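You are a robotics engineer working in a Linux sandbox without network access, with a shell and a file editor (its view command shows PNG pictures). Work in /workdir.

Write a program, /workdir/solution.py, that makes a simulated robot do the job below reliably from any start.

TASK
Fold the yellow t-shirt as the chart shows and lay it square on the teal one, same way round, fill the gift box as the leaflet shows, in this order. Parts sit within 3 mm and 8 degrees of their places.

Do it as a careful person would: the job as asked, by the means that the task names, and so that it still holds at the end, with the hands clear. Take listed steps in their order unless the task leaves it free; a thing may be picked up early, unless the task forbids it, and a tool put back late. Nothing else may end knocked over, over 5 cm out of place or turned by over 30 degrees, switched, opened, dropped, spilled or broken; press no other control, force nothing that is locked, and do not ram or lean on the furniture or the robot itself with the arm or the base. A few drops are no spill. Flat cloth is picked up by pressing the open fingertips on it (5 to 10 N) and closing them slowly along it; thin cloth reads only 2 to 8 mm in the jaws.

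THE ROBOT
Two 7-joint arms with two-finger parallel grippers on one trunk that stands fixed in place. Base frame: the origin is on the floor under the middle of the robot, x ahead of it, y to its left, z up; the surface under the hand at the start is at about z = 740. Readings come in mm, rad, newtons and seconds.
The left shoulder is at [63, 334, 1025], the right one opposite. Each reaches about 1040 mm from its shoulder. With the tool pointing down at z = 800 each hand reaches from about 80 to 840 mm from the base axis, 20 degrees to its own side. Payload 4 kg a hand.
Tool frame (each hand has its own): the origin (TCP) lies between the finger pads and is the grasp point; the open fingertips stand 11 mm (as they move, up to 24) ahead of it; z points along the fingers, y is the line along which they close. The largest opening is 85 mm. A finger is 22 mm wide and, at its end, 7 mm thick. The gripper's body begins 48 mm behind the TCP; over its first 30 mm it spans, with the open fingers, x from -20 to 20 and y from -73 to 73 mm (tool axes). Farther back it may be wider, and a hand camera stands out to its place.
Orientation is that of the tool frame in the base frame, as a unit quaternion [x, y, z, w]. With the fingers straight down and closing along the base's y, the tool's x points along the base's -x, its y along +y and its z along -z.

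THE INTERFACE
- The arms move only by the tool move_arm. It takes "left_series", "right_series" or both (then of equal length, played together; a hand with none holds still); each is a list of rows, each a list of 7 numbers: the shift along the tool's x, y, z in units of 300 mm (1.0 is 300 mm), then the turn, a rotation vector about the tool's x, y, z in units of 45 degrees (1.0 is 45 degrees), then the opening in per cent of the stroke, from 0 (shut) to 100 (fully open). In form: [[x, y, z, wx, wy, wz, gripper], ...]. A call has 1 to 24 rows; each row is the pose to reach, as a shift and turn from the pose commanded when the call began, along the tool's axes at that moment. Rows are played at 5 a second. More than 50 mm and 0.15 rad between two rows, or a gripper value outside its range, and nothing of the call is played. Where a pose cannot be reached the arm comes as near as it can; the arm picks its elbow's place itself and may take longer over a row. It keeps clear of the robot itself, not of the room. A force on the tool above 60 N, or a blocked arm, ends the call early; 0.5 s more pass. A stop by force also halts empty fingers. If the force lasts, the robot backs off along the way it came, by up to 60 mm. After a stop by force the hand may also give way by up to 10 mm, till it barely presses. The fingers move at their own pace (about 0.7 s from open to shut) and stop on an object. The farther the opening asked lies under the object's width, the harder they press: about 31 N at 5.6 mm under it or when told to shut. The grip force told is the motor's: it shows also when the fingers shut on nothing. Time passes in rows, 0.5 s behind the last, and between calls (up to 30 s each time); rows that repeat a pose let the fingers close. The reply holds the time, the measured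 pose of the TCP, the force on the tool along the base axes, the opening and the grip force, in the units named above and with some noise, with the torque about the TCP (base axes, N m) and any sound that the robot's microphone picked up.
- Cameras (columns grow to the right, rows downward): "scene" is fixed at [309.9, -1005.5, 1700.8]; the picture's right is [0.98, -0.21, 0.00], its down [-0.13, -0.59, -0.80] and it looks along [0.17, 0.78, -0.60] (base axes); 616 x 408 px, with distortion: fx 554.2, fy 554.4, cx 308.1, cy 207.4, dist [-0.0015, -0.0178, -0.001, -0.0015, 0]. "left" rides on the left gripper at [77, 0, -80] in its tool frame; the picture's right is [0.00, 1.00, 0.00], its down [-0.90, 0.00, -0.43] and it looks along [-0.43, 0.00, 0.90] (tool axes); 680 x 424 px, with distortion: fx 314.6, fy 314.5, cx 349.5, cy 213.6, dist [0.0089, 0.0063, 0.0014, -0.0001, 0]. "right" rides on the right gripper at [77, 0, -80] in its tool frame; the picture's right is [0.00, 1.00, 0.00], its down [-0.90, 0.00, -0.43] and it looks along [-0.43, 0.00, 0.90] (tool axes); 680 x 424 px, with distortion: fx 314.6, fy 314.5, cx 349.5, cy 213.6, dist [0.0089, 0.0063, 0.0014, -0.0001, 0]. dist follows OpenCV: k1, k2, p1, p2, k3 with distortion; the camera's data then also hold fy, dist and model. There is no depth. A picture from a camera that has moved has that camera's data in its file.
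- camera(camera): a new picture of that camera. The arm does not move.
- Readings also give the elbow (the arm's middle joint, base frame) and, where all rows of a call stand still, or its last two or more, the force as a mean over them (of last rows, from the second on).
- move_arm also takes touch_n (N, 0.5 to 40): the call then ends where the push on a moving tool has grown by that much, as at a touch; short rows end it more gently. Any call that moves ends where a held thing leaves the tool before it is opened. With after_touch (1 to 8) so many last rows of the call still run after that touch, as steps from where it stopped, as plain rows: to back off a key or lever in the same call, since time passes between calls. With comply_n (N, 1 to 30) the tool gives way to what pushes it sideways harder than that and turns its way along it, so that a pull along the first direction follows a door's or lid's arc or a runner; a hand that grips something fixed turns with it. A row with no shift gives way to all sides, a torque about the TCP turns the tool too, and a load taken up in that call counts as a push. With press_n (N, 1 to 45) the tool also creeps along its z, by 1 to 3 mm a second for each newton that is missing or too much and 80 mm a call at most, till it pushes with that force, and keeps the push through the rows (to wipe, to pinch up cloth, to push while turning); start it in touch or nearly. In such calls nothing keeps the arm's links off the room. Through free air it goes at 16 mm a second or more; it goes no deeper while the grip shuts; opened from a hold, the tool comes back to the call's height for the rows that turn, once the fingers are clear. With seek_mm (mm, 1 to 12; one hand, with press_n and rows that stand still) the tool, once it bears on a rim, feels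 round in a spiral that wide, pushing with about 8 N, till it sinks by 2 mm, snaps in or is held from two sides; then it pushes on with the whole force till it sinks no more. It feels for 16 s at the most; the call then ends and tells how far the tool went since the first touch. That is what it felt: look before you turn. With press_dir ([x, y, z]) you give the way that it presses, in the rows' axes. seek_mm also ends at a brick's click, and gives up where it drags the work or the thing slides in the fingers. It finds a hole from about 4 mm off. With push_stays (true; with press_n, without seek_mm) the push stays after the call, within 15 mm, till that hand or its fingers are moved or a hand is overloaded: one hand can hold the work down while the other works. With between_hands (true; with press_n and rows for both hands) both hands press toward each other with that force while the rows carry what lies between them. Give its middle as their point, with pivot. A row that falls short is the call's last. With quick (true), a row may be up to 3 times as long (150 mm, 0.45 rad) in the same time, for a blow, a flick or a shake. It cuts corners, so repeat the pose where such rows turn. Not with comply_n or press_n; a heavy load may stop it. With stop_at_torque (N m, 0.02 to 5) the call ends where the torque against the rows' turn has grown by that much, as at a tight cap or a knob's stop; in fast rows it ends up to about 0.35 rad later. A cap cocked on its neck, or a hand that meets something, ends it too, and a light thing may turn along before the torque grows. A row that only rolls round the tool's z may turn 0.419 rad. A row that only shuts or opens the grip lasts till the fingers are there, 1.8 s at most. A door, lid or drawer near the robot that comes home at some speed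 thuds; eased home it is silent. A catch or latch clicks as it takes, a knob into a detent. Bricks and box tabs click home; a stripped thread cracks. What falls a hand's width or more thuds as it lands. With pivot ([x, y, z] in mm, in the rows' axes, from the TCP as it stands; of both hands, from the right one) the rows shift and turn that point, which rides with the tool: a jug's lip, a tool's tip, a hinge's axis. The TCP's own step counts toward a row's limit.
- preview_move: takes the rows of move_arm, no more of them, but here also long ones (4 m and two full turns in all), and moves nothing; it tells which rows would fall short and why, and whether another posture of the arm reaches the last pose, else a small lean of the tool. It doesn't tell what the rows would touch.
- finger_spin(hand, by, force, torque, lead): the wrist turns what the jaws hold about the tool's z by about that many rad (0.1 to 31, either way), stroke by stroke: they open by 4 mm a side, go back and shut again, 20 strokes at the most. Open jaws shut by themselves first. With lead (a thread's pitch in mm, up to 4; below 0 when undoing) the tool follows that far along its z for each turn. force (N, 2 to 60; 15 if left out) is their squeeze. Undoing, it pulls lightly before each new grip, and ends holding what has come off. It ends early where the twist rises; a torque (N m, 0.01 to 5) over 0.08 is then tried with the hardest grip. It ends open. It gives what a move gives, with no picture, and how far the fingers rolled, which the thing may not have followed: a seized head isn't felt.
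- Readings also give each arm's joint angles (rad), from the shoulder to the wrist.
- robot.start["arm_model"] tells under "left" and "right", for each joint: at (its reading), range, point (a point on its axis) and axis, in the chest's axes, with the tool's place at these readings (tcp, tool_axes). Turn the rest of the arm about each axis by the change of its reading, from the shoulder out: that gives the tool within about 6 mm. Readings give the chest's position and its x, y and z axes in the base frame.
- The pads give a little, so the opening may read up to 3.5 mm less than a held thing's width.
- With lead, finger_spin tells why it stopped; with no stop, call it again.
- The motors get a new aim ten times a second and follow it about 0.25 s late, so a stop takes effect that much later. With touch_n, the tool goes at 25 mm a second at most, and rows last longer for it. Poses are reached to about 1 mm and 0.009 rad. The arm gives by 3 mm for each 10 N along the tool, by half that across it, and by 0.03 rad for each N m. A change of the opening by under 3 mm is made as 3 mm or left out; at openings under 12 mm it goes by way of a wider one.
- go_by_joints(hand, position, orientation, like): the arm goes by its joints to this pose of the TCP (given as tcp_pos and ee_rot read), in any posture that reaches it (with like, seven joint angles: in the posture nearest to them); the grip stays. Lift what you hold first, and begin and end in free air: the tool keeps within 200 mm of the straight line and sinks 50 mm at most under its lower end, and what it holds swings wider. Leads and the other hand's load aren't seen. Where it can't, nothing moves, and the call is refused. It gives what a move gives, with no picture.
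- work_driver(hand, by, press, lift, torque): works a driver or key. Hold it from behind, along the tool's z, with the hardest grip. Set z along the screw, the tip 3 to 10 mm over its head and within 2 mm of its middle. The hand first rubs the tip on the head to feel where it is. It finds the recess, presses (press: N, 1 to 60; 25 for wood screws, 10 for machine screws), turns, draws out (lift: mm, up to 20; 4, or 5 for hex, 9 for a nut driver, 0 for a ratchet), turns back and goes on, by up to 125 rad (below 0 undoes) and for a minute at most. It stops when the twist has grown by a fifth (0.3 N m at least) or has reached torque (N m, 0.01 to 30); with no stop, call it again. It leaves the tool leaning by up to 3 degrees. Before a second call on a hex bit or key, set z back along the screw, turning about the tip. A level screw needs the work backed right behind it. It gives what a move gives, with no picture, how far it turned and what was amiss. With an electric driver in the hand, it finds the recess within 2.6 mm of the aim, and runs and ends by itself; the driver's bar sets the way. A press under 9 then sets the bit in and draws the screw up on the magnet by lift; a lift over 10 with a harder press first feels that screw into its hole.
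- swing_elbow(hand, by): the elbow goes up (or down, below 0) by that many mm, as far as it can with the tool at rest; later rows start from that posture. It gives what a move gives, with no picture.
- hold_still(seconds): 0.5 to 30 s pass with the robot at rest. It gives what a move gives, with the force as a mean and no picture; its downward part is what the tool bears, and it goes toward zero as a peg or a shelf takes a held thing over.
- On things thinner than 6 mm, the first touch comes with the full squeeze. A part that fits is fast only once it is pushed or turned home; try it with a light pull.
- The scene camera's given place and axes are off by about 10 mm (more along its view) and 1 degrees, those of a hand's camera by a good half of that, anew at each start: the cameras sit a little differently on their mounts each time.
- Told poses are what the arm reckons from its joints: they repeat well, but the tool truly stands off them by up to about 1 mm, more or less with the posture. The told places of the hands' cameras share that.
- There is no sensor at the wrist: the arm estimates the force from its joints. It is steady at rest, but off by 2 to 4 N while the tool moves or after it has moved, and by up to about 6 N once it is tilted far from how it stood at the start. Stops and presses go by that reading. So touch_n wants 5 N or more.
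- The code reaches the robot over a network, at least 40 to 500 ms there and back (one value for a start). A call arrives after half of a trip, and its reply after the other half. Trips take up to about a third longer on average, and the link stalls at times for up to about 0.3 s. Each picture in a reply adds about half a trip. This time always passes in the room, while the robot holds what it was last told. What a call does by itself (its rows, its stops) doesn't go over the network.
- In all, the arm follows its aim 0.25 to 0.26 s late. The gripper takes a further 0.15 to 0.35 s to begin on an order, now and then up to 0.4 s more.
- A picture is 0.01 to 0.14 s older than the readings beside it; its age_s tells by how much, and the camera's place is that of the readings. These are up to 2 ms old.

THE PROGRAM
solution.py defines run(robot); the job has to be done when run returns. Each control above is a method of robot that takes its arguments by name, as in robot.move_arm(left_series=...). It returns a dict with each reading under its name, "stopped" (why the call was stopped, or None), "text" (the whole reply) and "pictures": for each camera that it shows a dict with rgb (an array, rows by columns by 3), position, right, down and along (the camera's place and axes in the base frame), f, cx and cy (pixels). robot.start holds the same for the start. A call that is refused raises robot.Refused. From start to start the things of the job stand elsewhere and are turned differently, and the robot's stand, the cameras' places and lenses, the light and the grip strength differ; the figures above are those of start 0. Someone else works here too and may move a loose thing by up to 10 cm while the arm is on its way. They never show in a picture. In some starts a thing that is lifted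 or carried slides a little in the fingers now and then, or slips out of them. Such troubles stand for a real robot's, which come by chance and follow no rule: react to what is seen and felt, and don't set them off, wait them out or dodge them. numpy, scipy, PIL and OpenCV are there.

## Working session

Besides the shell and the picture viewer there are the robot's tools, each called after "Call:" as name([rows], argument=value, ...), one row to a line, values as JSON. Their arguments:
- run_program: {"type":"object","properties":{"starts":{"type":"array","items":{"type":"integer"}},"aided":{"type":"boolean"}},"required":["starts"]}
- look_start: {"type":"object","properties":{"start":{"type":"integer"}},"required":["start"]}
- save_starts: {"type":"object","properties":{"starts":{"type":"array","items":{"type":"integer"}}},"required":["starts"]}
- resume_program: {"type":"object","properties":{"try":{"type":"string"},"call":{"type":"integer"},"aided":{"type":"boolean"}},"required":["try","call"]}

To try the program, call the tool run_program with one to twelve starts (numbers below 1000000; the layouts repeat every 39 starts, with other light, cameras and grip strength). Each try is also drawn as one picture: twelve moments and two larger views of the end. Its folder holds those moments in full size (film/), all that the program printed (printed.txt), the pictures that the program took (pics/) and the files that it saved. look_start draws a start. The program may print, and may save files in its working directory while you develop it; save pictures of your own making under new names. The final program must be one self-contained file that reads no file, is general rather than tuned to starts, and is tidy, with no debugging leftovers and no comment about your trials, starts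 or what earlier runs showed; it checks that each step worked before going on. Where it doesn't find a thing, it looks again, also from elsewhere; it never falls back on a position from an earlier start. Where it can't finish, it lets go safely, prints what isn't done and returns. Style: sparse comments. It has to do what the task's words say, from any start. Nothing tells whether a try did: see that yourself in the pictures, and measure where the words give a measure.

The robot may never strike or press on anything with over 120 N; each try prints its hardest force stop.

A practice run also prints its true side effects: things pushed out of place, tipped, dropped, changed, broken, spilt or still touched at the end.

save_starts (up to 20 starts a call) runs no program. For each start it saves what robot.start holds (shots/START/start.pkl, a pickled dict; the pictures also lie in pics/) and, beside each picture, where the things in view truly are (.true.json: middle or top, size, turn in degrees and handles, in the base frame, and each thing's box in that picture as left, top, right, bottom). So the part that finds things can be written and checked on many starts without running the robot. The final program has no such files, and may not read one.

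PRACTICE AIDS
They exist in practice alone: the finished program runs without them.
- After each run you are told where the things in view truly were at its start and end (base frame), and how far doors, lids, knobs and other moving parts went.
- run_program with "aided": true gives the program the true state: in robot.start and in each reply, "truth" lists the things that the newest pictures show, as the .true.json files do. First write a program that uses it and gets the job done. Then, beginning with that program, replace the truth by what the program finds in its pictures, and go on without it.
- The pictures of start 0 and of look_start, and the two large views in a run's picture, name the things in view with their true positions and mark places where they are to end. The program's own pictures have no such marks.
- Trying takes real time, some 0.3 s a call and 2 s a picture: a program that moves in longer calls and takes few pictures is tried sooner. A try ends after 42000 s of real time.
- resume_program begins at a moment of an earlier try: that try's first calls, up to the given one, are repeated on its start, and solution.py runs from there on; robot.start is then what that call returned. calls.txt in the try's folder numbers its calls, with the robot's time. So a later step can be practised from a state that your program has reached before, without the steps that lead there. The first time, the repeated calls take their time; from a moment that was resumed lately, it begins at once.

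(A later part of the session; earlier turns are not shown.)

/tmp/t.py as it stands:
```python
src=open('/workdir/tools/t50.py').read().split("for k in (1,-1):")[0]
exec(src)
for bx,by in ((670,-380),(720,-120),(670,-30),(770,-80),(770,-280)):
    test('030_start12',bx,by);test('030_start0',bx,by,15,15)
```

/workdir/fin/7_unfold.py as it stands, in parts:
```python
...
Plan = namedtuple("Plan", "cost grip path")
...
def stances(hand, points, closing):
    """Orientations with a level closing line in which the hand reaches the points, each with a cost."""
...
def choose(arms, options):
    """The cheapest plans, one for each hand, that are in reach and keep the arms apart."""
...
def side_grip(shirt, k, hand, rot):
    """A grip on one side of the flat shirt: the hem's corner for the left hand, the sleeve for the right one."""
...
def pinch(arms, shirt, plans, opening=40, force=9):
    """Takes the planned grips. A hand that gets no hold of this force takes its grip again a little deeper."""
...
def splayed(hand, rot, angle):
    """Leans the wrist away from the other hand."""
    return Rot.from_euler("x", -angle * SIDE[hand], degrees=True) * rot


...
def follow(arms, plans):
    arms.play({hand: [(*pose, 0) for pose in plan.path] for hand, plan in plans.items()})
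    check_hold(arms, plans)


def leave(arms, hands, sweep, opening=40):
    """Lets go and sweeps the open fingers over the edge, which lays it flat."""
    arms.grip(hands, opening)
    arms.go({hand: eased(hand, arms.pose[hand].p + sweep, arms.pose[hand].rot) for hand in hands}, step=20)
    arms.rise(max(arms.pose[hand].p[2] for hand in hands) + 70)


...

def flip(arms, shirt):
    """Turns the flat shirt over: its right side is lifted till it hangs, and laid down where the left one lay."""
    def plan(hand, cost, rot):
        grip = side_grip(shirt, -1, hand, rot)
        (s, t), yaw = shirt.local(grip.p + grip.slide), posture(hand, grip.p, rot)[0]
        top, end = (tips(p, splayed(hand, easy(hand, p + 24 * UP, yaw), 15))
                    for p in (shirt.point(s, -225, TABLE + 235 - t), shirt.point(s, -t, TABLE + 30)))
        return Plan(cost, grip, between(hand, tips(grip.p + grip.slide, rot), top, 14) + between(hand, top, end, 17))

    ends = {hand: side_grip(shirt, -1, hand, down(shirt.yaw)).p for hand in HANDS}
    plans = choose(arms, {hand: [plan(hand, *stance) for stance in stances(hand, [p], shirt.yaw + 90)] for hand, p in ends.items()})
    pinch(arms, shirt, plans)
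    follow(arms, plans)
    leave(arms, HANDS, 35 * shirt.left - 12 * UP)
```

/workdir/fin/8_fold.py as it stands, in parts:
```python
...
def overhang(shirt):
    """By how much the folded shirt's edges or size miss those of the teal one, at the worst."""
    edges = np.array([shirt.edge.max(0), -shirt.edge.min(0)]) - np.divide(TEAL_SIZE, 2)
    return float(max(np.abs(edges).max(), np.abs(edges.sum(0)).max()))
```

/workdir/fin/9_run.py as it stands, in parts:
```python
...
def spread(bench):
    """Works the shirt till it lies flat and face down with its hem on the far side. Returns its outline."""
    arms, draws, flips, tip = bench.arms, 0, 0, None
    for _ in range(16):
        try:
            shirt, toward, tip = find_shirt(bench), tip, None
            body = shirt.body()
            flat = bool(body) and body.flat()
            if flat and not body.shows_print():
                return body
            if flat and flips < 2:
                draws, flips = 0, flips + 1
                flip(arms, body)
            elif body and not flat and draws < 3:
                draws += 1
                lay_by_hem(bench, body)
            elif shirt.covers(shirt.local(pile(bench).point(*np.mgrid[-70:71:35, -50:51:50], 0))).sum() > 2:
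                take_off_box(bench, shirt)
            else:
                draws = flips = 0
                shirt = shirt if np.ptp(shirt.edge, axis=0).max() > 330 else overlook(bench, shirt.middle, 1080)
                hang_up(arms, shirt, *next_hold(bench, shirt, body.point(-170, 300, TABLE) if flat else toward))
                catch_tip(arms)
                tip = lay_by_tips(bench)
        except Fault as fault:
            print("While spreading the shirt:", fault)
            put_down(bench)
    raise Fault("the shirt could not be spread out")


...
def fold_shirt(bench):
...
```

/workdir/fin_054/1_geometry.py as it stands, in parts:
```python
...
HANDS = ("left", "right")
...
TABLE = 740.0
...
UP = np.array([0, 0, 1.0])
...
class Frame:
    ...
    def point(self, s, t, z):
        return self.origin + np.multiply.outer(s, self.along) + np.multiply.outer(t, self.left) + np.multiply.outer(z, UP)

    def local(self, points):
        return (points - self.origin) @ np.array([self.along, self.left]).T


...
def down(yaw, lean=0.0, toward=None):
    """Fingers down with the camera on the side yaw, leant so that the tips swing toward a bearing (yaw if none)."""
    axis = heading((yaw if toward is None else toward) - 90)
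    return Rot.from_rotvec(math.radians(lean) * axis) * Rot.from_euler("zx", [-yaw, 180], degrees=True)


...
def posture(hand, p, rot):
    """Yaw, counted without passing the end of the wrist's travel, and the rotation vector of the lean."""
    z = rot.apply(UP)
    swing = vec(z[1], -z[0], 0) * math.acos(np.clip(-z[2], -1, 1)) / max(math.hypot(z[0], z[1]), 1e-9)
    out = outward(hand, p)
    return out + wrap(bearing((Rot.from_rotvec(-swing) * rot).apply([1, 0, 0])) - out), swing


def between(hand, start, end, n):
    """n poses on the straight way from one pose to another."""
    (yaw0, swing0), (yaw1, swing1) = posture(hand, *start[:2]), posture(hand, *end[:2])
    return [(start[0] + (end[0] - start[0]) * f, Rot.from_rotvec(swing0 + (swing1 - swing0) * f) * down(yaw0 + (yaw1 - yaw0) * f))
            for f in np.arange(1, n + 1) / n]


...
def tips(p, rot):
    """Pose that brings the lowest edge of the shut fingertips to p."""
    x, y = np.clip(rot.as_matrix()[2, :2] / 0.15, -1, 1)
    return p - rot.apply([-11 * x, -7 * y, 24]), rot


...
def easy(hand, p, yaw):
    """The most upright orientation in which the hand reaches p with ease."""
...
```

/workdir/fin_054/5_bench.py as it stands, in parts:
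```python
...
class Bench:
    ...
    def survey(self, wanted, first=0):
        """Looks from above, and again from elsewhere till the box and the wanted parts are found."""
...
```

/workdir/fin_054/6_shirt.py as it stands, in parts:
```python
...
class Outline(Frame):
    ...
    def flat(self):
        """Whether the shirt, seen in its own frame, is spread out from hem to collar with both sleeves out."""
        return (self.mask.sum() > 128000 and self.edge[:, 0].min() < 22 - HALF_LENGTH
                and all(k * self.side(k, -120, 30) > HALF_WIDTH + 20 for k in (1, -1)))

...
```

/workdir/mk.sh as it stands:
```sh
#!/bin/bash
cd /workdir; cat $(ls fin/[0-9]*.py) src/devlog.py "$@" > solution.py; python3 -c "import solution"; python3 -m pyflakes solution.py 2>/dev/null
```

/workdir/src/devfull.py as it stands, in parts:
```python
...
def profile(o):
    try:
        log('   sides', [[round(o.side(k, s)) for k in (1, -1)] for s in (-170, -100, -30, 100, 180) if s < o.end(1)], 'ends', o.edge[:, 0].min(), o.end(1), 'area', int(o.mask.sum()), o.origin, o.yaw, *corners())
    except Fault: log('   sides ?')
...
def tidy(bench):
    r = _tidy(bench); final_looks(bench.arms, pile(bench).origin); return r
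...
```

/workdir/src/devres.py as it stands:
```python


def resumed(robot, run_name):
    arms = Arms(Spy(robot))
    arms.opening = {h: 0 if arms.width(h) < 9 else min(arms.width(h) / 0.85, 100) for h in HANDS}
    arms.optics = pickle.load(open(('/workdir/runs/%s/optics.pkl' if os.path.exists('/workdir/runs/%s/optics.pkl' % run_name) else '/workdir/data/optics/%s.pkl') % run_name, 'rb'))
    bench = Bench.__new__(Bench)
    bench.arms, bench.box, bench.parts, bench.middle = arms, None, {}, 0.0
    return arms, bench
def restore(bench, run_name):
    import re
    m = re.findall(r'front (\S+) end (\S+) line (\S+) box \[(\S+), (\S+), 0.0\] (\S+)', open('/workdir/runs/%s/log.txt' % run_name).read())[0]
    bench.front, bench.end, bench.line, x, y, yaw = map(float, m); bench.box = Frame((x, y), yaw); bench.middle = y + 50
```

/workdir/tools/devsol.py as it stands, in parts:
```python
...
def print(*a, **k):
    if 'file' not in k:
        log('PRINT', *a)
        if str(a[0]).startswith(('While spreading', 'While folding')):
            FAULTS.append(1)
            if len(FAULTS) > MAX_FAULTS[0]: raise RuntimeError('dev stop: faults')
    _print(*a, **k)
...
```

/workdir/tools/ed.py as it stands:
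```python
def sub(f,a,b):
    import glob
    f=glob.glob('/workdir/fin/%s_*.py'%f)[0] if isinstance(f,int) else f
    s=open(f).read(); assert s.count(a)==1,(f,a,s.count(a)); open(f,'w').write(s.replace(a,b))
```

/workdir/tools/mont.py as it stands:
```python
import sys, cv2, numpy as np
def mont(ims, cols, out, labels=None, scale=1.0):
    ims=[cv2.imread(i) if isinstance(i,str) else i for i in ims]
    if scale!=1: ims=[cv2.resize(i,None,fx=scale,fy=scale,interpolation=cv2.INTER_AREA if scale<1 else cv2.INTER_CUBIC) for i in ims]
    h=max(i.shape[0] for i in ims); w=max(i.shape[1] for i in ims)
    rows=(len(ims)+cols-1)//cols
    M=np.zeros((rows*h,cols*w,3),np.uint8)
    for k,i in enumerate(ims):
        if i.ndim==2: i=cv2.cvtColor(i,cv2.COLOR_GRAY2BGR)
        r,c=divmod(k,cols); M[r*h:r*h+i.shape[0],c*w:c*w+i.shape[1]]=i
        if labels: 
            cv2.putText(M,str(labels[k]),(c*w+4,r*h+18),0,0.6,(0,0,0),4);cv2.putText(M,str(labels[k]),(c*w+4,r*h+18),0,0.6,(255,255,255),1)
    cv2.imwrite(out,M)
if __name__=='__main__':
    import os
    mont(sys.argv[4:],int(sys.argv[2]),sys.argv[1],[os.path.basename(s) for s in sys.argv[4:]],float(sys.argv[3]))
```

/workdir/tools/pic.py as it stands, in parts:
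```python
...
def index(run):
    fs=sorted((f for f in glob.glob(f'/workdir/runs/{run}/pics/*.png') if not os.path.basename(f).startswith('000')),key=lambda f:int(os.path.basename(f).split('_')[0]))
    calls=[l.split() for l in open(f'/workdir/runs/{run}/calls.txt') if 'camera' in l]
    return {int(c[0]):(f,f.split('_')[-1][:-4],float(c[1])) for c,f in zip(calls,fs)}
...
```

```bash
cd /workdir; cut -c1-230 runs/055_start1040/log.txt; rm -f view/a.png; python3 tools/cap.py 055_start1040 2 1 overlook
```

```text
1 t332 r1528 move travel:631<survey:693 | l [520.9, 85.3, 1275.2] F[1, 1, 1] w85.1 g0 e1421 | r [521.0, -245.6, 1275.8] F[-1, 1, 1] w85.1 g0 e1441
2 t332 r1529 came survey:694<run:1786 left
3 t332 r1530 came survey:694<run:1786 right
    find_box [669.8, -180.4, 0.0] -0.15
4 t337 r1532 move travel:631<overlook:1112 | l [430.5, 250.4, 1269.4] F[1, 0, 1] w85.1 g0 e1446 | r [410.4, -149.8, 1039.4] F[1, 0, 0] w85.1 g0 e1435
5 t337 r1533 came overlook:1113<find_shirt:1536 left
6 preview every row is in reach
    choose ('left', 2, 1, 0) ('right', 5, 1, 0)
7 t343 r1538 move pinch:1208<flip:1355 | l [704.1, 105.8, 810.7] F[1, 1, 0] w34.1 g0 e1204 | r [411.5, 39.0, 811.0] F[0, -2, 2] w33.7 g0 e1337
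8 t343 r1539 came <genexpr>:1209<pinch:1209 left
    change 0.02
9 t343 r1540 came <genexpr>:1209<pinch:1209 right
    change 0.04
10 t346 r1546 move nip:1195<pinch:1211 | l [704.3, 105.9, 766.5] F[1, 1, 1] w34.1 g0 e1185 | r [411.9, 38.5, 766.7] F[0, 1, 0] w33.7 g0 e1315
11 t354 r1647 move nip:1197<pinch:1211 | l [704.4, 121.1, 766.6] F[1, -1, 3] w4.0 g4 e1192 | r [411.4, 53.9, 766.7] F[-1, 0, 3] w4.0 g8 e1310
12 t355 r1669 move nip:1201<pinch:1211 | l [704.1, 121.1, 771.7] F[0, 0, 2] w4.0 g4 e1194 | r [411.7, 54.2, 772.2] F[-2, -1, 1] w4.0 g9 e1313
13 t361 r1762 move squeeze:1190<nip:1202 | l [704.3, 121.1, 771.6] F[0, 0, 2] w4.0 g4 e1194 | r [411.7, 54.0, 772.0] F[-2, -1, 1] w3.3 g24 e1312
14 t363 r1788 move pinch:1215<flip:1355 | l [704.3, 121.1, 771.6] F[0, 0, 2] w34.1 g0 e1194
15 t364 r1804 move pinch:1216<flip:1355 | l [701.0, 108.6, 789.9] F[0, 0, 0] w34.1 g0 e1201
16 t366 r1823 move nip:1195<pinch:1217 | l [701.2, 108.3, 765.6] F[1, 0, 2] w34.1 g0 e1190
17 t368 r1858 move nip:1197<pinch:1217 | l [701.0, 123.6, 766.7] F[0, -1, 3] w4.0 g6 e1195
18 t369 r1884 move nip:1201<pinch:1217 | l [700.7, 123.8, 770.6] F[1, 0, 0] w4.0 g6 e1197
19 t371 r1923 move squeeze:1190<nip:1202 | l [700.8, 123.6, 771.5] F[1, 1, 0] w3.3 g24 e1200
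20 t377 r2012 move follow:1239<flip:1356 | l [701.8, 242.6, 935.5] F[2, 0, 0] w3.3 g24 e1319 | r [412.5, 265.5, 959.5] F[0, -2, 2] w3.3 g24 e1359
21 t380 r2059 move follow:1239<flip:1356 | l [699.0, 388.9, 795.6] F[0, 0, 0] w3.3 g24 e1223 | r [411.0, 434.0, 794.7] F[0, -1, 0] w3.3 g24 e1205
22 t381 r2090 move leave:1245<flip:1357 | l [699.1, 388.4, 795.4] F[0, 0, 0] w34.3 g0 e1223 | r [411.1, 433.7, 794.8] F[0, -1, 0] w34.1 g0 e1205
23 t383 r2109 move leave:1246<flip:1357 | l [698.3, 423.9, 783.2] F[1, -1, 0] w34.3 g0 e1209 | r [409.7, 468.6, 783.0] F[0, -1, 1] w34.1 g0 e1170
24 t384 r2125 move rise:616<leave:1247 | l [698.0, 423.6, 853.3] F[1, 0, 0] w34.3 g0 e1239 | r [409.9, 468.6, 853.5] F[-1, -1, 0] w34.1 g0 e1208
25 t389 r2128 move travel:631<overlook:1112 | l [430.7, 250.8, 1269.9] F[1, 0, 1] w85.1 g0 e1446 | r [410.5, -150.1, 1040.1] F[0, -2, -1] w84.7 g0 e1435
26 t389 r2129 came overlook:1113<find_shirt:1536 left
STEP lay_by_hem call 26
   sides [[116, -144], [229, -164], [209, -157], [157, -161], [156, -150]] ends -212.0 220.0 area 136018 [512.7, 256.2, 0.0] 4.26 [[716, 408, 750], [726, 147, 742], [418, 162, 741], [418, 470, 750], [314, 251, 742]] 767.0 0.91
27 preview every row is in reach
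    choose ('left', 6, -56, 0) ('right', 12, 64, 24)
28 t395 r2133 move pinch:1208<lay_by_hem:1336 | l [710.6, 423.0, 810.8] F[1, 1, 0] w33.7 g0 e1225 | r [724.3, 131.3, 814.5] F[-1, -1, 1] w34.3 g0 e1162
29 t395 r2134 came <genexpr>:1209<pinch:1209 left
    change 0.03
30 t395 r2135 came <genexpr>:1209<pinch:1209 right
    change 0.04
31 t398 r2144 move nip:1195<pinch:1211 | l [711.2, 422.2, 766.7] F[1, 0, 1] w33.7 g0 e1206 | r [724.3, 131.1, 769.3] F[0, -1, 1] w34.3 g0 e1142
32 t400 r2183 move nip:1197<pinch:1211 | l [698.5, 414.4, 767.3] F[2, -1, 2] w2.0 g24 e1219 | r [709.8, 137.3, 768.5] F[1, -1, 1] w2.4 g24 e1155
33 t402 r2206 move nip:1201<pinch:1211 | l [698.2, 413.6, 772.2] F[0, -1, 0] w2.0 g24 e1221 | r [710.8, 137.6, 774.6] F[0, 0, 0] w2.4 g24 e1156
34 t404 r2257 move carry:1234<carry:1751 | l [479.1, 392.5, 1003.4] F[1, 0, 2] w2.0 g23 e1416 | r [480.6, 108.3, 1003.3] F[-1, -2, 0] w2.4 g24 e1343
35 t408 r2312 move carry:1234<carry:1751 | l [223.7, 390.8, 1208.3] F[0, 0, 0] w2.0 g24 e1425 | r [225.5, 106.3, 1209.1] F[-1, -1, -1] w2.4 g23 e1429
36 t413 r2395 move carry:1234<carry:1751 | l [690.0, 394.3, 787.1] F[2, 0, 1] w2.0 g24 e1227 | r [686.2, 106.6, 784.8] F[-1, 0, 0] w2.4 g24 e1187
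37 t415 r2420 move leave:1245<lay_by_hem:1341 | l [690.5, 393.4, 786.2] F[2, 0, 1] w34.1 g0 e1226 | r [686.2, 106.7, 785.0] F[-1, 0, 0] w34.3 g0 e1187
38 t417 r2425 move leave:1246<lay_by_hem:1341 | l [724.7, 393.1, 778.1] F[1, -1, 0] w34.1 g0 e1190 | r [720.8, 106.8, 777.0] F[0, 1, 0] w34.3 g0 e1153
39 t418 r2434 move rise:616<leave:1247 | l [725.4, 392.9, 847.9] F[0, 0, 0] w34.1 g0 e1218 | r [721.3, 106.7, 847.8] F[0, 1, 2] w34.3 g0 e1179
40 t422 r2436 move travel:631<overlook:1112 | l [430.8, 250.0, 1269.8] F[2, 0, 1] w85.1 g0 e1446 | r [410.1, -149.7, 1039.1] F[-1, -1, -1] w85.1 g0 e1435
41 t422 r2437 came overlook:1113<find_shirt:1536 left
PRINT spread False
```

View /workdir/view/a.png

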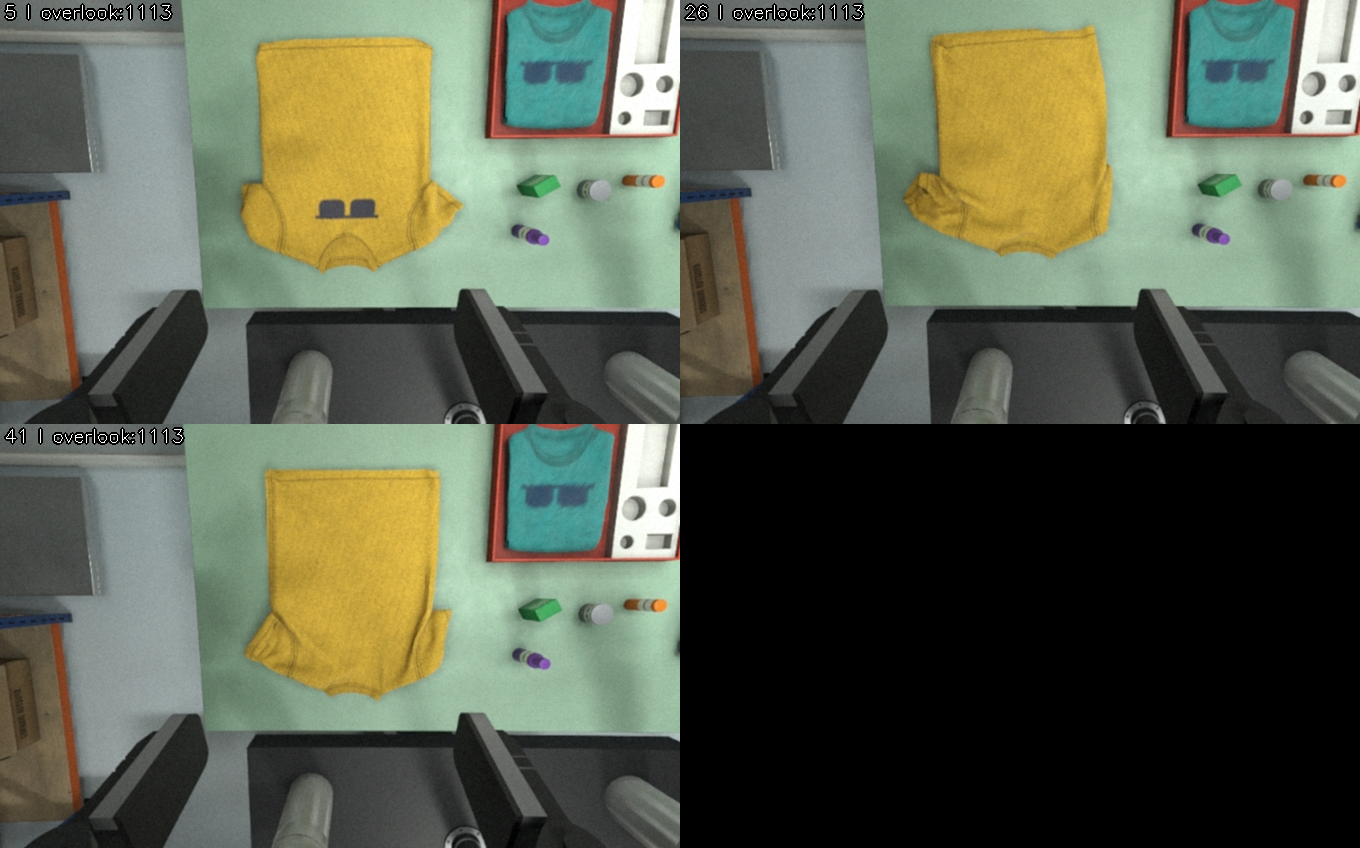

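```bash
cd /workdir && cat > /tmp/e3.py <<'EOF'
exec(open('/workdir/tools/ed.py').read())
s=open('/workdir/fin/7_unfold.py').read()
s=s[:s.index('def flip(')]+'''def flip(arms, shirt):
    """Turns the flat shirt over: its right side is lifted till it hangs free, and laid down where the left one lay."""
    ends = {hand: side_grip(shirt, -1, hand, down(shirt.yaw)).p for hand in HANDS}

    def plan(hand, cost, rot):
        grip = side_grip(shirt, -1, hand, rot)
        s, below = shirt.local(grip.p) - (0, shirt.local(ends["right"])[1])
        top, end = (tips(p, splayed(hand, easy(hand, p + 24 * UP, posture(hand, grip.p, rot)[0]), 15))
                    for p in (shirt.point(s, -225, TABLE + 560 - below), shirt.point(s, 250 - below, TABLE + 30)))
        return Plan(cost, grip, between(hand, tips(grip.p + grip.slide, rot), top, 14) + between(hand, top, end, 17))

    plans = choose(arms, {hand: [plan(hand, *stance) for stance in stances(hand, [p], shirt.yaw + 90)] for hand, p in ends.items()})
    pinch(arms, shirt, plans)
    follow(arms, plans)
    leave(arms, HANDS, 35 * shirt.left - 12 * UP)
'''
open('/workdir/fin/7_unfold.py','w').write(s)
EOF
python3 /tmp/e3.py; python3 /tmp/t.py 2>&1 | tail -60
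```

```text
670 -380 0 0 100.0 [507.2 100.1   0. ] True l0/12 c7 top59 end14 r0/0 c3 top30 end28 gap 69
670 -380 15 15 100.0 [520.  112.7   0. ] True l0/12 c7 top61 end15 r0/12 c8 top30 end31 gap 78
720 -120 0 0 250.0 [532.2 250.1   0. ] True l0/4 c3 top49 end14 r0/12 c9 top35 end57 gap 75
720 -120 15 15 250.0 [545.  262.7   0. ] True l0/4 c3 top53 end15 r0/24 c13 top39 end63 gap 78
670 -30 0 0 333.0 [507.2 333.1   0. ] True l0/0 c1 top42 end14 r0/12 c9 top42 end81 gap 62 | FAULT a place is out of reach
670 -30 15 15 333.0 [520.  345.7   0. ] True FAULT a place is out of reach
  REACH follow<flip<test left [764.3 472.9 795.1] 731
  REACH grip<leave<flip<test left [764.3 472.9 795.1] 731
770 -80 0 0 283.0 [557.2 283.1   0. ] True l0/4 c3 top51 end14 r0/12 c9 top41 end69 gap 57
  REACH follow<flip<test left [776.6 498.9 795.6] 730
  REACH grip<leave<flip<test left [776.6 498.9 795.6] 730
770 -80 15 15 283.0 [570.  295.7   0. ] True l0/8 c4 top52 end14 r0/24 c14 top43 end79 gap 64 | FAULT a place is out of reach
770 -280 0 0 200.0 [557.2 200.1   0. ] True l0/12 c6 top57 end14 r0/12 c8 top34 end49 gap 71
770 -280 15 15 200.0 [570.  212.7   0. ] True l0/12 c6 top59 end14 r0/12 c8 top36 end55 gap 51
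```

```bash
cd /workdir && cat > /tmp/e4.py <<'EOF'
exec(open('/workdir/tools/ed.py').read())
sub(7,'''    ends = {hand: side_grip(shirt, -1, hand, down(shirt.yaw)).p for hand in HANDS}

''','''    ends, far = {hand: side_grip(shirt, -1, hand, down(shirt.yaw)).p for hand in HANDS}, min(250, 510 - shirt.origin[1])

''')
sub(7,'250 - below','far - below')
EOF
python3 /tmp/e4.py; python3 /tmp/t.py 2>&1 | tail -60
cat > src/d56.py <<'EOF'


def run(robot):
    MAX_TIME[0] = 9000
    arms, bench = resumed(robot, '054_start1040')
    bench.middle = -80
    bench.survey([])
    fold_shirt(bench)
    print('overhang', overhang(tidy(bench)))
EOF
./mk.sh src/devfull.py src/devres.py src/d56.py
```

```text
670 -380 0 0 100.0 [507.2 100.1   0. ] True l0/12 c7 top59 end14 r0/0 c3 top30 end28 gap 69
670 -380 15 15 100.0 [520.  112.7   0. ] True l0/12 c7 top61 end15 r0/12 c8 top30 end31 gap 78
720 -120 0 0 250.0 [532.2 250.1   0. ] True l0/4 c3 top49 end14 r0/12 c9 top35 end57 gap 75
720 -120 15 15 250.0 [545.  262.7   0. ] True l0/4 c3 top53 end15 r0/24 c13 top39 end61 gap 78
670 -30 0 0 333.0 [507.2 333.1   0. ] True l0/0 c1 top42 end14 r0/12 c9 top42 end57 gap 62
670 -30 15 15 333.0 [520.  345.7   0. ] True l0/12 c5 top44 end15 r0/12 c9 top44 end59 gap 58
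770 -80 0 0 283.0 [557.2 283.1   0. ] True l0/4 c3 top51 end14 r0/12 c9 top41 end63 gap 57
  REACH follow<flip<test left [774.9 463.4 795.3] 728
  REACH grip<leave<flip<test left [774.9 463.4 795.3] 728
770 -80 15 15 283.0 [570.  295.7   0. ] True l0/8 c4 top52 end14 r0/24 c14 top43 end65 gap 64
770 -280 0 0 200.0 [557.2 200.1   0. ] True l0/12 c6 top57 end14 r0/12 c8 top34 end49 gap 71
770 -280 15 15 200.0 [570.  212.7   0. ] True l0/12 c6 top59 end14 r0/12 c8 top36 end55 gap 51
```

Call:
resume_program(try="054_start1040", call=146, aided=true)

```text
start 1040: the program ran to its end; ended at 1303 s after 432 calls; force stops 0; side effects: none; picture: runs/056_start1040/film.png
truly, at the start (base frame, mm): yellow t-shirt middle [593.0, 250.0, 761.0], its own corners (two of the hem, then the upper outer ends) [[558.0, 247.0, 750.0], [584.0, 253.0, 741.0], [615.0, 198.0, 741.0], [518.0, 312.0, 741.0]], the middle of its top edge [631.0, 297.0, 743.0], 23% lying open; small glasses case middle [474.0, 4.0, 759.0], turned 9.0 degrees; strap tin middle [441.0, -217.0, 757.0], turned 93.0 degrees; lens mist bottle middle [359.0, -90.0, 783.0], turned 38.0 degrees; sun stick middle [458.0, -292.0, 771.0], turned -107.0 degrees; wipes box middle [365.0, 37.0, 770.0], turned 138.0 degrees; blue cloth middle [616.0, -442.0, 762.0], its own corners [[629.0, -495.0, 740.0], [728.0, -447.0, 740.0], [671.0, -496.0, 771.0], [580.0, -375.0, 740.0]], 20% lying open; gift box middle [670.0, -180.0, 754.0], turned -90.0 degrees; folded teal t-shirt middle [667.0, -125.0, 754.0], turned -90.0 degrees
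truly, at the end (base frame, mm): yellow t-shirt middle [660.0, -128.0, 777.0], its own corners (two of the hem, then the upper outer ends) [[748.0, -84.0, 773.0], [733.0, -173.0, 776.0], [654.0, -155.0, 773.0], [709.0, -58.0, 783.0]], the middle of its top edge [780.0, -149.0, 766.0], 28% lying open; small glasses case middle [416.0, -425.0, 759.0], turned -105.0 degrees; strap tin middle [441.0, -217.0, 757.0], turned 93.0 degrees; lens mist bottle middle [359.0, -90.0, 783.0], turned 38.0 degrees; sun stick middle [458.0, -292.0, 771.0], turned -107.0 degrees; wipes box middle [450.0, -104.0, 770.0], turned 120.0 degrees; folded teal t-shirt middle [667.0, -125.0, 754.0], turned -90.0 degrees; gift box middle [670.0, -180.0, 754.0], turned -90.0 degrees; gift box leaflet middle [901.0, -170.0, 873.0], turned -90.0 degrees; blue cloth middle [616.0, -442.0, 762.0], its own corners [[629.0, -495.0, 740.0], [728.0, -447.0, 740.0], [671.0, -496.0, 771.0], [580.0, -375.0, 740.0]], 20% lying open
overhang 7.5
```

```bash
cd /workdir; grep -E "PRINT|STEP|sides|!!|REFUSED" runs/056_start1040/log.txt | cut -c1-260; rm -f view/a.png; python3 tools/cap.py 056_start1040 5 0.5 overlook final_looks
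```

```text
STEP lay_by_hem call 25
   sides [[62, -116], [211, -181], [157, -166], [150, -149], [147, -141]] ends -200.0 220.0 area 125808 [538.6, 335.4, 0.0] 2.83 [[720, 463, 753], [769, 224, 742], [471, 140, 741], [426, 534, 748], [356, 305, 742]] 774.0 0.83
STEP lay_by_hem call 45
   sides [[106, -128], [165, -159], [153, -157], [155, -155], [151, -152]] ends -213.0 220.0 area 126651 [483.4, 240.2, 0.0] 1.34 [[694, 369, 746], [706, 109, 742], [418, 70, 743], [341, 369, 765], [286, 221, 742]] 772.0 0.84
STEP lay_by_hem call 60
   sides [[109, -125], [170, -155], [157, -157], [160, -160], [157, -158]] ends -212.0 220.0 area 128732 [489.0, 247.0, 0.0] -0.28 [[709, 379, 747], [706, 108, 742], [419, 85, 743], [354, 382, 759], [291, 240, 742]] 772.0 0.84
STEP lay_by_hem call 167
   sides ?
STEP lay_by_hem call 322
   sides ?
STEP fold_side call 340
   sides [[157, -151], [202, -191], [163, -161], [161, -161], [163, -161]] ends -218.0 220.0 area 142014 [496.8, 252.6, 0.0] -1.05 [[702, 409, 745], [705, 97, 750], [421, 75, 741], [394, 429, 747], [286, 257, 742]] 780.0 0.95
STEP fold_side call 358
   sides [[85, -148], [89, -190], [91, -160], [90, -160], [80, -161]] ends -216.0 221.0 area 107028 [496.8, 252.6, 0.0] -1.05 [[704, 269, 758], [705, 95, 750], [421, 75, 741], [379, 328, 758], [287, 258, 742]] 784.0 0.73
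STEP fold_hem call 378
   sides [[84, -86], [89, -85], [90, -84], [89, -83], [79, -81]] ends -216.0 221.0 area 73592 [496.8, 252.6, 0.0] -1.05 [[705, 269, 758], [705, 246, 761], [424, 225, 766], [379, 328, 758], [287, 259, 742]] 784.0 0.5
STEP turn_over call 391
   sides [[88, -83], [97, -82], [96, -83]] ends -212.0 1.0 area 35988 [496.8, 252.6, 0.0] -1.05 [[296, 283, 745], [303, 253, 744], [425, 229, 762], [386, 331, 754], [293, 261, 742]] 788.0 0.25
PRINT overhang 7.5
```

View /workdir/view/a.png

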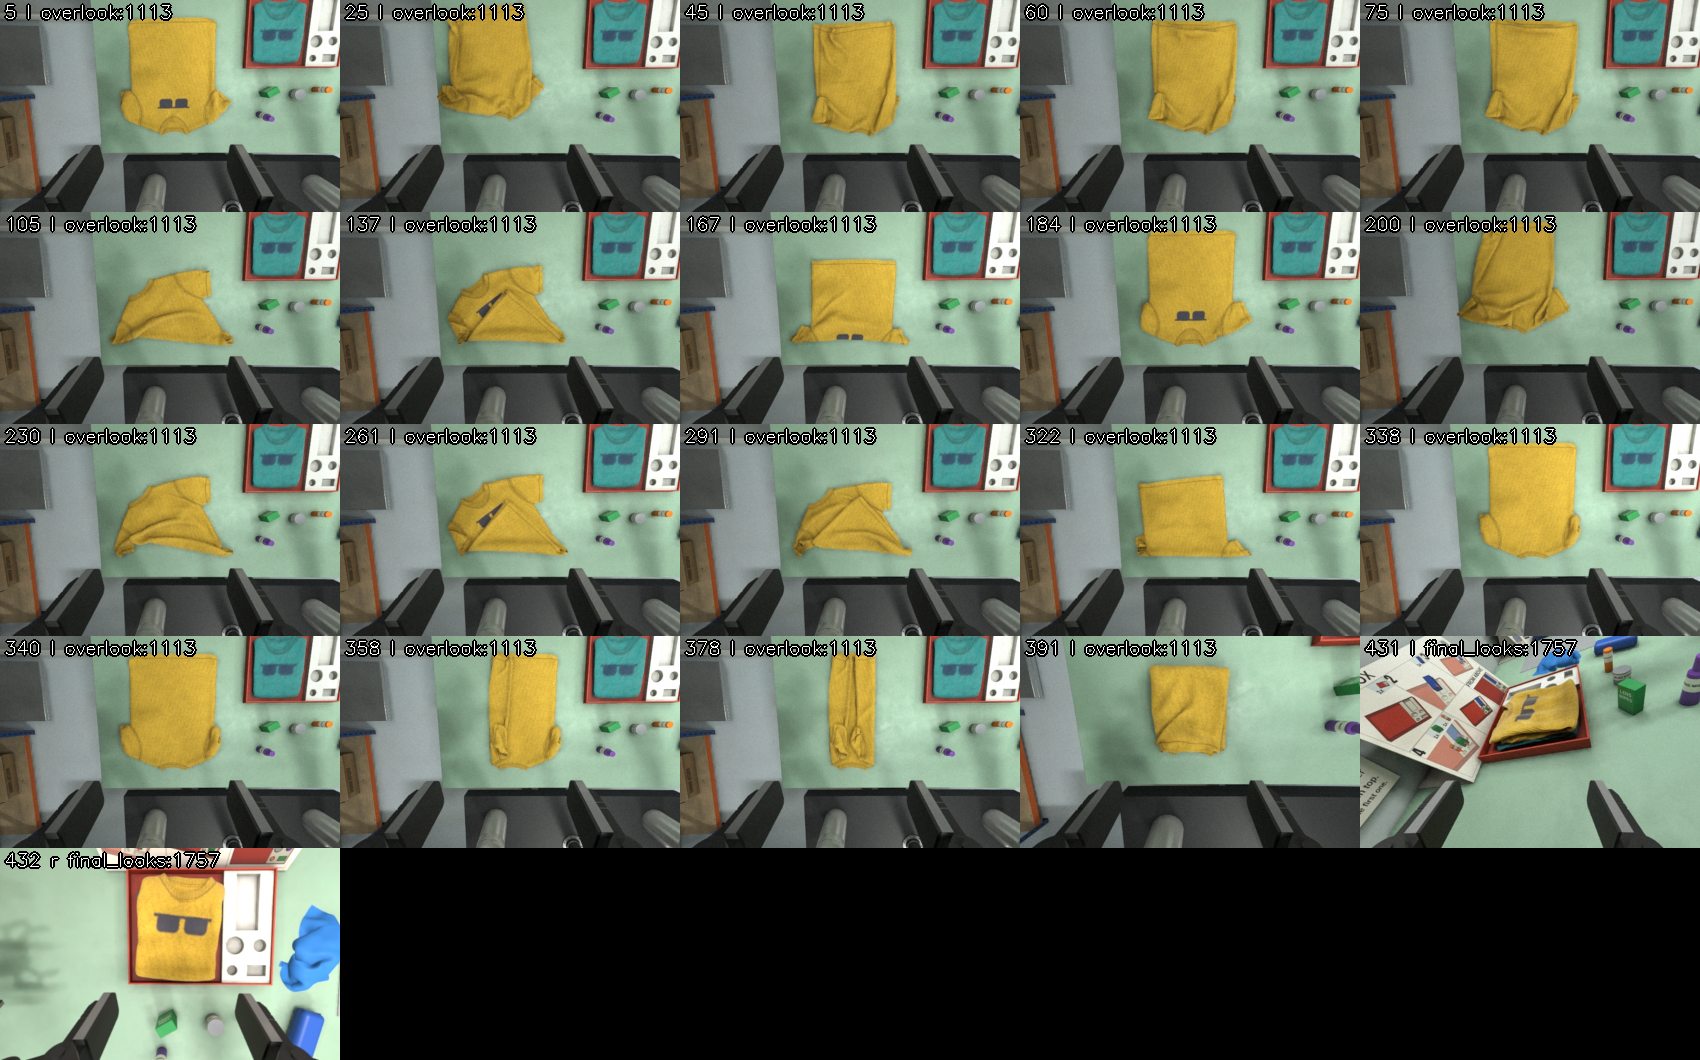

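```bash
cd /workdir && cat > /tmp/e5.py <<'EOF'
s=open('/workdir/fin/7_unfold.py').read()
s=s[:s.index('def flip(')]+'''def flip(arms, shirt):
    """Turns the flat shirt over: its right side is lifted till it just hangs free, and drawn down to where the left one lay."""
    beyond = min(40, 300 - shirt.origin[1])

    def plan(hand, cost, rot):
        grip = side_grip(shirt, -1, hand, rot)
        s, t = shirt.local(grip.p + grip.slide)
        top, end = (tips(p, splayed(hand, easy(hand, p + 24 * UP, posture(hand, grip.p, rot)[0]), 15))
                    for p in (shirt.point(s, -280, TABLE + 200 - 1.3 * t), shirt.point(s, beyond - t, TABLE + 30)))
        return Plan(cost, grip, between(hand, tips(grip.p + grip.slide, rot), top, 13) + between(hand, top, end, 18))

    ends = {hand: side_grip(shirt, -1, hand, down(shirt.yaw)).p for hand in HANDS}
    plans = choose(arms, {hand: [plan(hand, *stance) for stance in stances(hand, [p], shirt.yaw + 90)] for hand, p in ends.items()})
    pinch(arms, shirt, plans)
    follow(arms, plans)
    leave(arms, HANDS, 35 * shirt.left - 12 * UP)
'''
open('/workdir/fin/7_unfold.py','w').write(s)
EOF
python3 /tmp/e5.py; python3 /tmp/t.py 2>&1 | tail -60
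cat > src/d57.py <<'EOF'


def hang_up(*a):
    raise RuntimeError('dev stop: hang')
def run(robot):
    MAX_TIME[0] = 9000
    arms, bench = resumed(robot, '054_start1040')
    bench.middle = -80
    bench.survey([])
    body = spread(bench)
    profile(body)
EOF
./mk.sh src/devfull.py src/devres.py src/d57.py
```

```text
670 -380 0 0 100.0 [507.2 100.1   0. ] True l0/12 c7 top50 end14 r0/0 c3 top15 end24 gap 65
670 -380 15 15 100.0 [520.  112.7   0. ] True l0/12 c7 top49 end15 r0/12 c8 top15 end25 gap 71
720 -120 0 0 250.0 [532.2 250.1   0. ] True l0/4 c3 top39 end14 r0/12 c9 top21 end53 gap 70
720 -120 15 15 250.0 [545.  262.7   0. ] True l0/4 c3 top39 end15 r0/24 c13 top21 end53 gap 68
670 -30 0 0 333.0 [507.2 333.1   0. ] True l0/0 c1 top29 end14 r0/12 c9 top23 end51 gap 57
670 -30 15 15 333.0 [520.  345.7   0. ] True l0/12 c5 top31 end15 r0/12 c9 top23 end51 gap 49
770 -80 0 0 283.0 [557.2 283.1   0. ] True l0/4 c3 top38 end14 r0/12 c9 top22 end57 gap 50
  REACH follow<flip<test left [773.2 429.5 795.1] 728
  REACH grip<leave<flip<test left [773.2 429.5 795.1] 728
770 -80 15 15 283.0 [570.  295.7   0. ] True l0/8 c4 top40 end14 r0/24 c14 top22 end57 gap 58
770 -280 0 0 200.0 [557.2 200.1   0. ] True l0/12 c6 top45 end14 r0/12 c8 top20 end45 gap 66
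770 -280 15 15 200.0 [570.  212.7   0. ] True l0/12 c6 top46 end14 r0/12 c8 top20 end47 gap 46
```

Call:
resume_program(try="054_start1040", call=146, aided=true)

```text
start 1040: the program ran to its end; ended at 379 s after 20 calls; force stops 0; side effects: none; picture: runs/057_start1040/film.png
truly, at the start (base frame, mm): yellow t-shirt middle [593.0, 250.0, 761.0], its own corners (two of the hem, then the upper outer ends) [[558.0, 247.0, 750.0], [584.0, 253.0, 741.0], [615.0, 198.0, 741.0], [518.0, 312.0, 741.0]], the middle of its top edge [631.0, 297.0, 743.0], 23% lying open; small glasses case middle [474.0, 4.0, 759.0], turned 9.0 degrees; strap tin middle [441.0, -217.0, 757.0], turned 93.0 degrees; lens mist bottle middle [359.0, -90.0, 783.0], turned 38.0 degrees; sun stick middle [458.0, -292.0, 771.0], turned -107.0 degrees; wipes box middle [365.0, 37.0, 770.0], turned 138.0 degrees; blue cloth middle [616.0, -442.0, 762.0], its own corners [[629.0, -495.0, 740.0], [728.0, -447.0, 740.0], [671.0, -496.0, 771.0], [580.0, -375.0, 740.0]], 20% lying open; gift box middle [670.0, -180.0, 754.0], turned -90.0 degrees; folded teal t-shirt middle [667.0, -125.0, 754.0], turned -90.0 degrees
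truly, at the end (base frame, mm): yellow t-shirt middle [500.0, 294.0, 745.0], its own corners (two of the hem, then the upper outer ends) [[711.0, 443.0, 754.0], [726.0, 151.0, 744.0], [431.0, 93.0, 741.0], [403.0, 522.0, 747.0]], the middle of its top edge [316.0, 288.0, 742.0], 93% lying open; small glasses case middle [416.0, -425.0, 759.0], turned -105.0 degrees; strap tin middle [441.0, -217.0, 757.0], turned 93.0 degrees; lens mist bottle middle [359.0, -90.0, 783.0], turned 38.0 degrees; sun stick middle [458.0, -292.0, 771.0], turned -107.0 degrees; wipes box middle [450.0, -104.0, 770.0], turned 120.0 degrees; folded teal t-shirt middle [667.0, -125.0, 754.0], turned -90.0 degrees; gift box middle [670.0, -180.0, 754.0], turned -90.0 degrees
```

```bash
cd /workdir; grep -E "PRINT|STEP|sides|!!|REFUSED" runs/057_start1040/log.txt | cut -c1-260; rm -f view/a.png; python3 tools/cap.py 057_start1040 2 1.2 overlook
```

```text
   sides [[64, -136], [234, -214], [162, -201], [159, -159], [159, -157]] ends -210.0 220.0 area 139240 [504.1, 293.3, 0.0] 1.48 [[711, 443, 754], [726, 151, 744], [431, 93, 741], [403, 522, 747], [316, 288, 742]] 774.0 0.93
```

View /workdir/view/a.png

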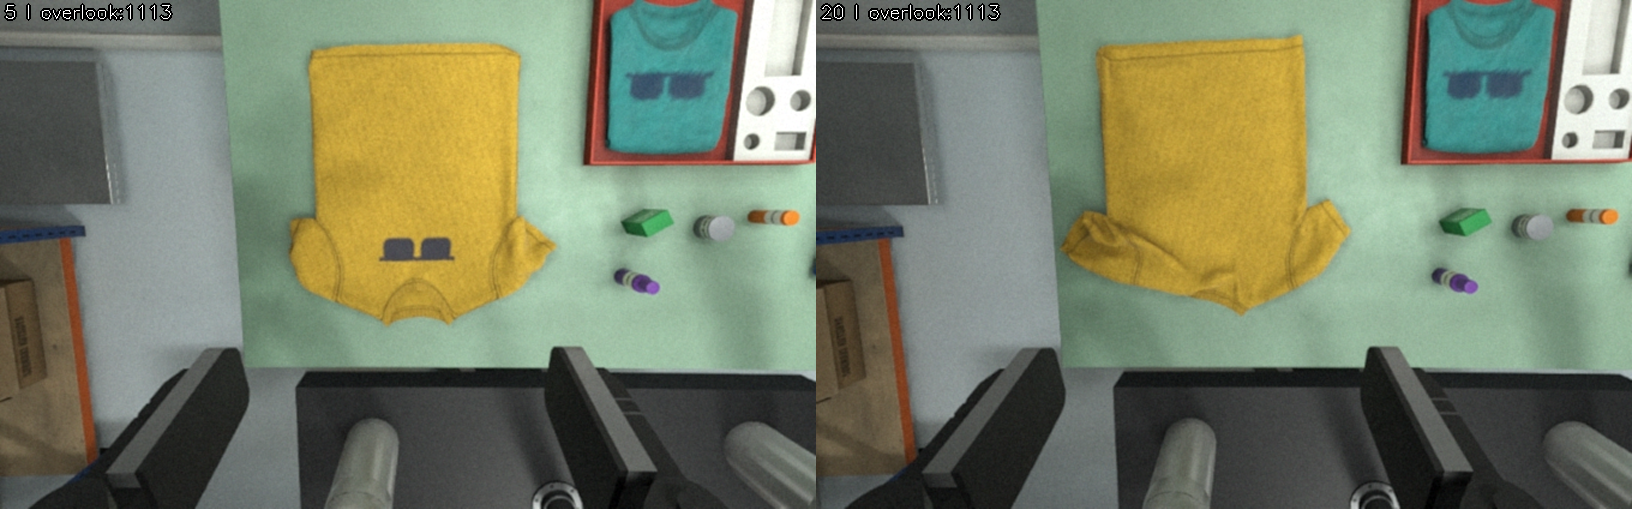

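```bash
cd /workdir && cat > /tmp/e6.py <<'EOF'
exec(open('/workdir/tools/ed.py').read())
sub(9,'''            flat = bool(body) and body.flat()
''','''            flat = body and draws and body.flat()
''')
EOF
python3 /tmp/e6.py
cat > src/d58.py <<'EOF'


def hang_up(*a):
    raise RuntimeError('dev stop: hang')
def run(robot):
    MAX_TIME[0] = 9000
    arms, bench = resumed(robot, '054_start1040')
    bench.middle = -80
    bench.survey([])
    fold_shirt(bench)
    print('overhang', overhang(tidy(bench)))
EOF
./mk.sh src/devfull.py src/devres.py src/d58.py
```

```text
(no output)
```

Call:
resume_program(try="054_start1040", call=146, aided=true)

```text
start 1040: the program ran to its end; ended at 732 s after 180 calls; force stops 0; side effects: none; picture: runs/058_start1040/film.png
truly, at the start (base frame, mm): yellow t-shirt middle [593.0, 250.0, 761.0], its own corners (two of the hem, then the upper outer ends) [[558.0, 247.0, 750.0], [584.0, 253.0, 741.0], [615.0, 198.0, 741.0], [518.0, 312.0, 741.0]], the middle of its top edge [631.0, 297.0, 743.0], 23% lying open; small glasses case middle [474.0, 4.0, 759.0], turned 9.0 degrees; strap tin middle [441.0, -217.0, 757.0], turned 93.0 degrees; lens mist bottle middle [359.0, -90.0, 783.0], turned 38.0 degrees; sun stick middle [458.0, -292.0, 771.0], turned -107.0 degrees; wipes box middle [365.0, 37.0, 770.0], turned 138.0 degrees; blue cloth middle [616.0, -442.0, 762.0], its own corners [[629.0, -495.0, 740.0], [728.0, -447.0, 740.0], [671.0, -496.0, 771.0], [580.0, -375.0, 740.0]], 20% lying open; gift box middle [670.0, -180.0, 754.0], turned -90.0 degrees; folded teal t-shirt middle [667.0, -125.0, 754.0], turned -90.0 degrees
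truly, at the end (base frame, mm): yellow t-shirt middle [661.0, -124.0, 778.0], its own corners (two of the hem, then the upper outer ends) [[741.0, -52.0, 772.0], [710.0, -190.0, 776.0], [687.0, -203.0, 777.0], [686.0, -78.0, 771.0]], the middle of its top edge [788.0, -130.0, 762.0], 31% lying open; small glasses case middle [416.0, -425.0, 759.0], turned -105.0 degrees; strap tin middle [441.0, -217.0, 757.0], turned 93.0 degrees; lens mist bottle middle [359.0, -90.0, 783.0], turned 38.0 degrees; sun stick middle [458.0, -292.0, 771.0], turned -107.0 degrees; wipes box middle [450.0, -104.0, 770.0], turned 120.0 degrees; folded teal t-shirt middle [667.0, -125.0, 754.0], turned -90.0 degrees; gift box middle [670.0, -180.0, 754.0], turned -90.0 degrees; gift box leaflet middle [901.0, -170.0, 873.0], turned -90.0 degrees; blue cloth middle [616.0, -442.0, 762.0], its own corners [[629.0, -495.0, 740.0], [728.0, -447.0, 740.0], [671.0, -496.0, 771.0], [580.0, -375.0, 740.0]], 20% lying open
overhang 17.0
```

```bash
cd /workdir; grep -E "PRINT|STEP|sides|!!|REFUSED" runs/058_start1040/log.txt | cut -c1-260; rm -f view/a.png; python3 tools/cap.py 058_start1040 4 0.65 overlook final_looks packed
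```

```text
STEP lay_by_hem call 5
   sides [[163, -155], [208, -220], [162, -162], [160, -160], [161, -161]] ends -222.0 220.0 area 144285 [500.1, 250.1, 0.0] 0.88 [[706, 94, 742], [711, 412, 745], [394, 431, 741], [404, 45, 742], [289, 249, 742]] 767.0 0.97
STEP lay_by_hem call 48
   sides [[108, -138], [210, -159], [222, -155], [156, -161], [154, -142]] ends -212.0 220.0 area 133181 [524.9, 270.1, 0.0] 7.7 [[723, 439, 754], [721, 196, 741], [427, 171, 741], [440, 488, 755], [333, 265, 742]] 781.0 0.89
STEP fold_side call 65
   sides [[104, -128], [183, -181], [180, -155], [160, -160], [155, -154]] ends -212.0 221.0 area 134024 [484.0, 243.7, 0.0] -1.15 [[714, 386, 751], [673, 126, 742], [399, 109, 741], [404, 397, 741], [287, 251, 742]] 769.0 0.89
STEP fold_side call 84
   sides [[83, -124], [90, -179], [93, -186], [91, -156], [88, -150]] ends -210.0 219.0 area 102594 [484.0, 243.7, 0.0] -1.15 [[703, 264, 753], [674, 130, 742], [400, 110, 741], [413, 292, 762], [288, 253, 742]] 786.0 0.69
STEP fold_hem call 103
   sides [[82, -102], [90, -95], [92, -90], [91, -92], [89, -75]] ends -208.0 220.0 area 74577 [484.0, 243.7, 0.0] -1.15 [[704, 265, 752], [678, 187, 755], [406, 177, 768], [414, 291, 762], [290, 251, 742]] 786.0 0.52
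STEP turn_over call 117
   sides [[85, -89], [97, -90], [100, -91]] ends -200.0 17.0 area 38481 [484.0, 243.7, 0.0] -1.15 [[289, 277, 742], [323, 191, 758], [404, 181, 761], [417, 293, 760], [297, 254, 742]] 795.0 0.27
PRINT overhang 17.0
```

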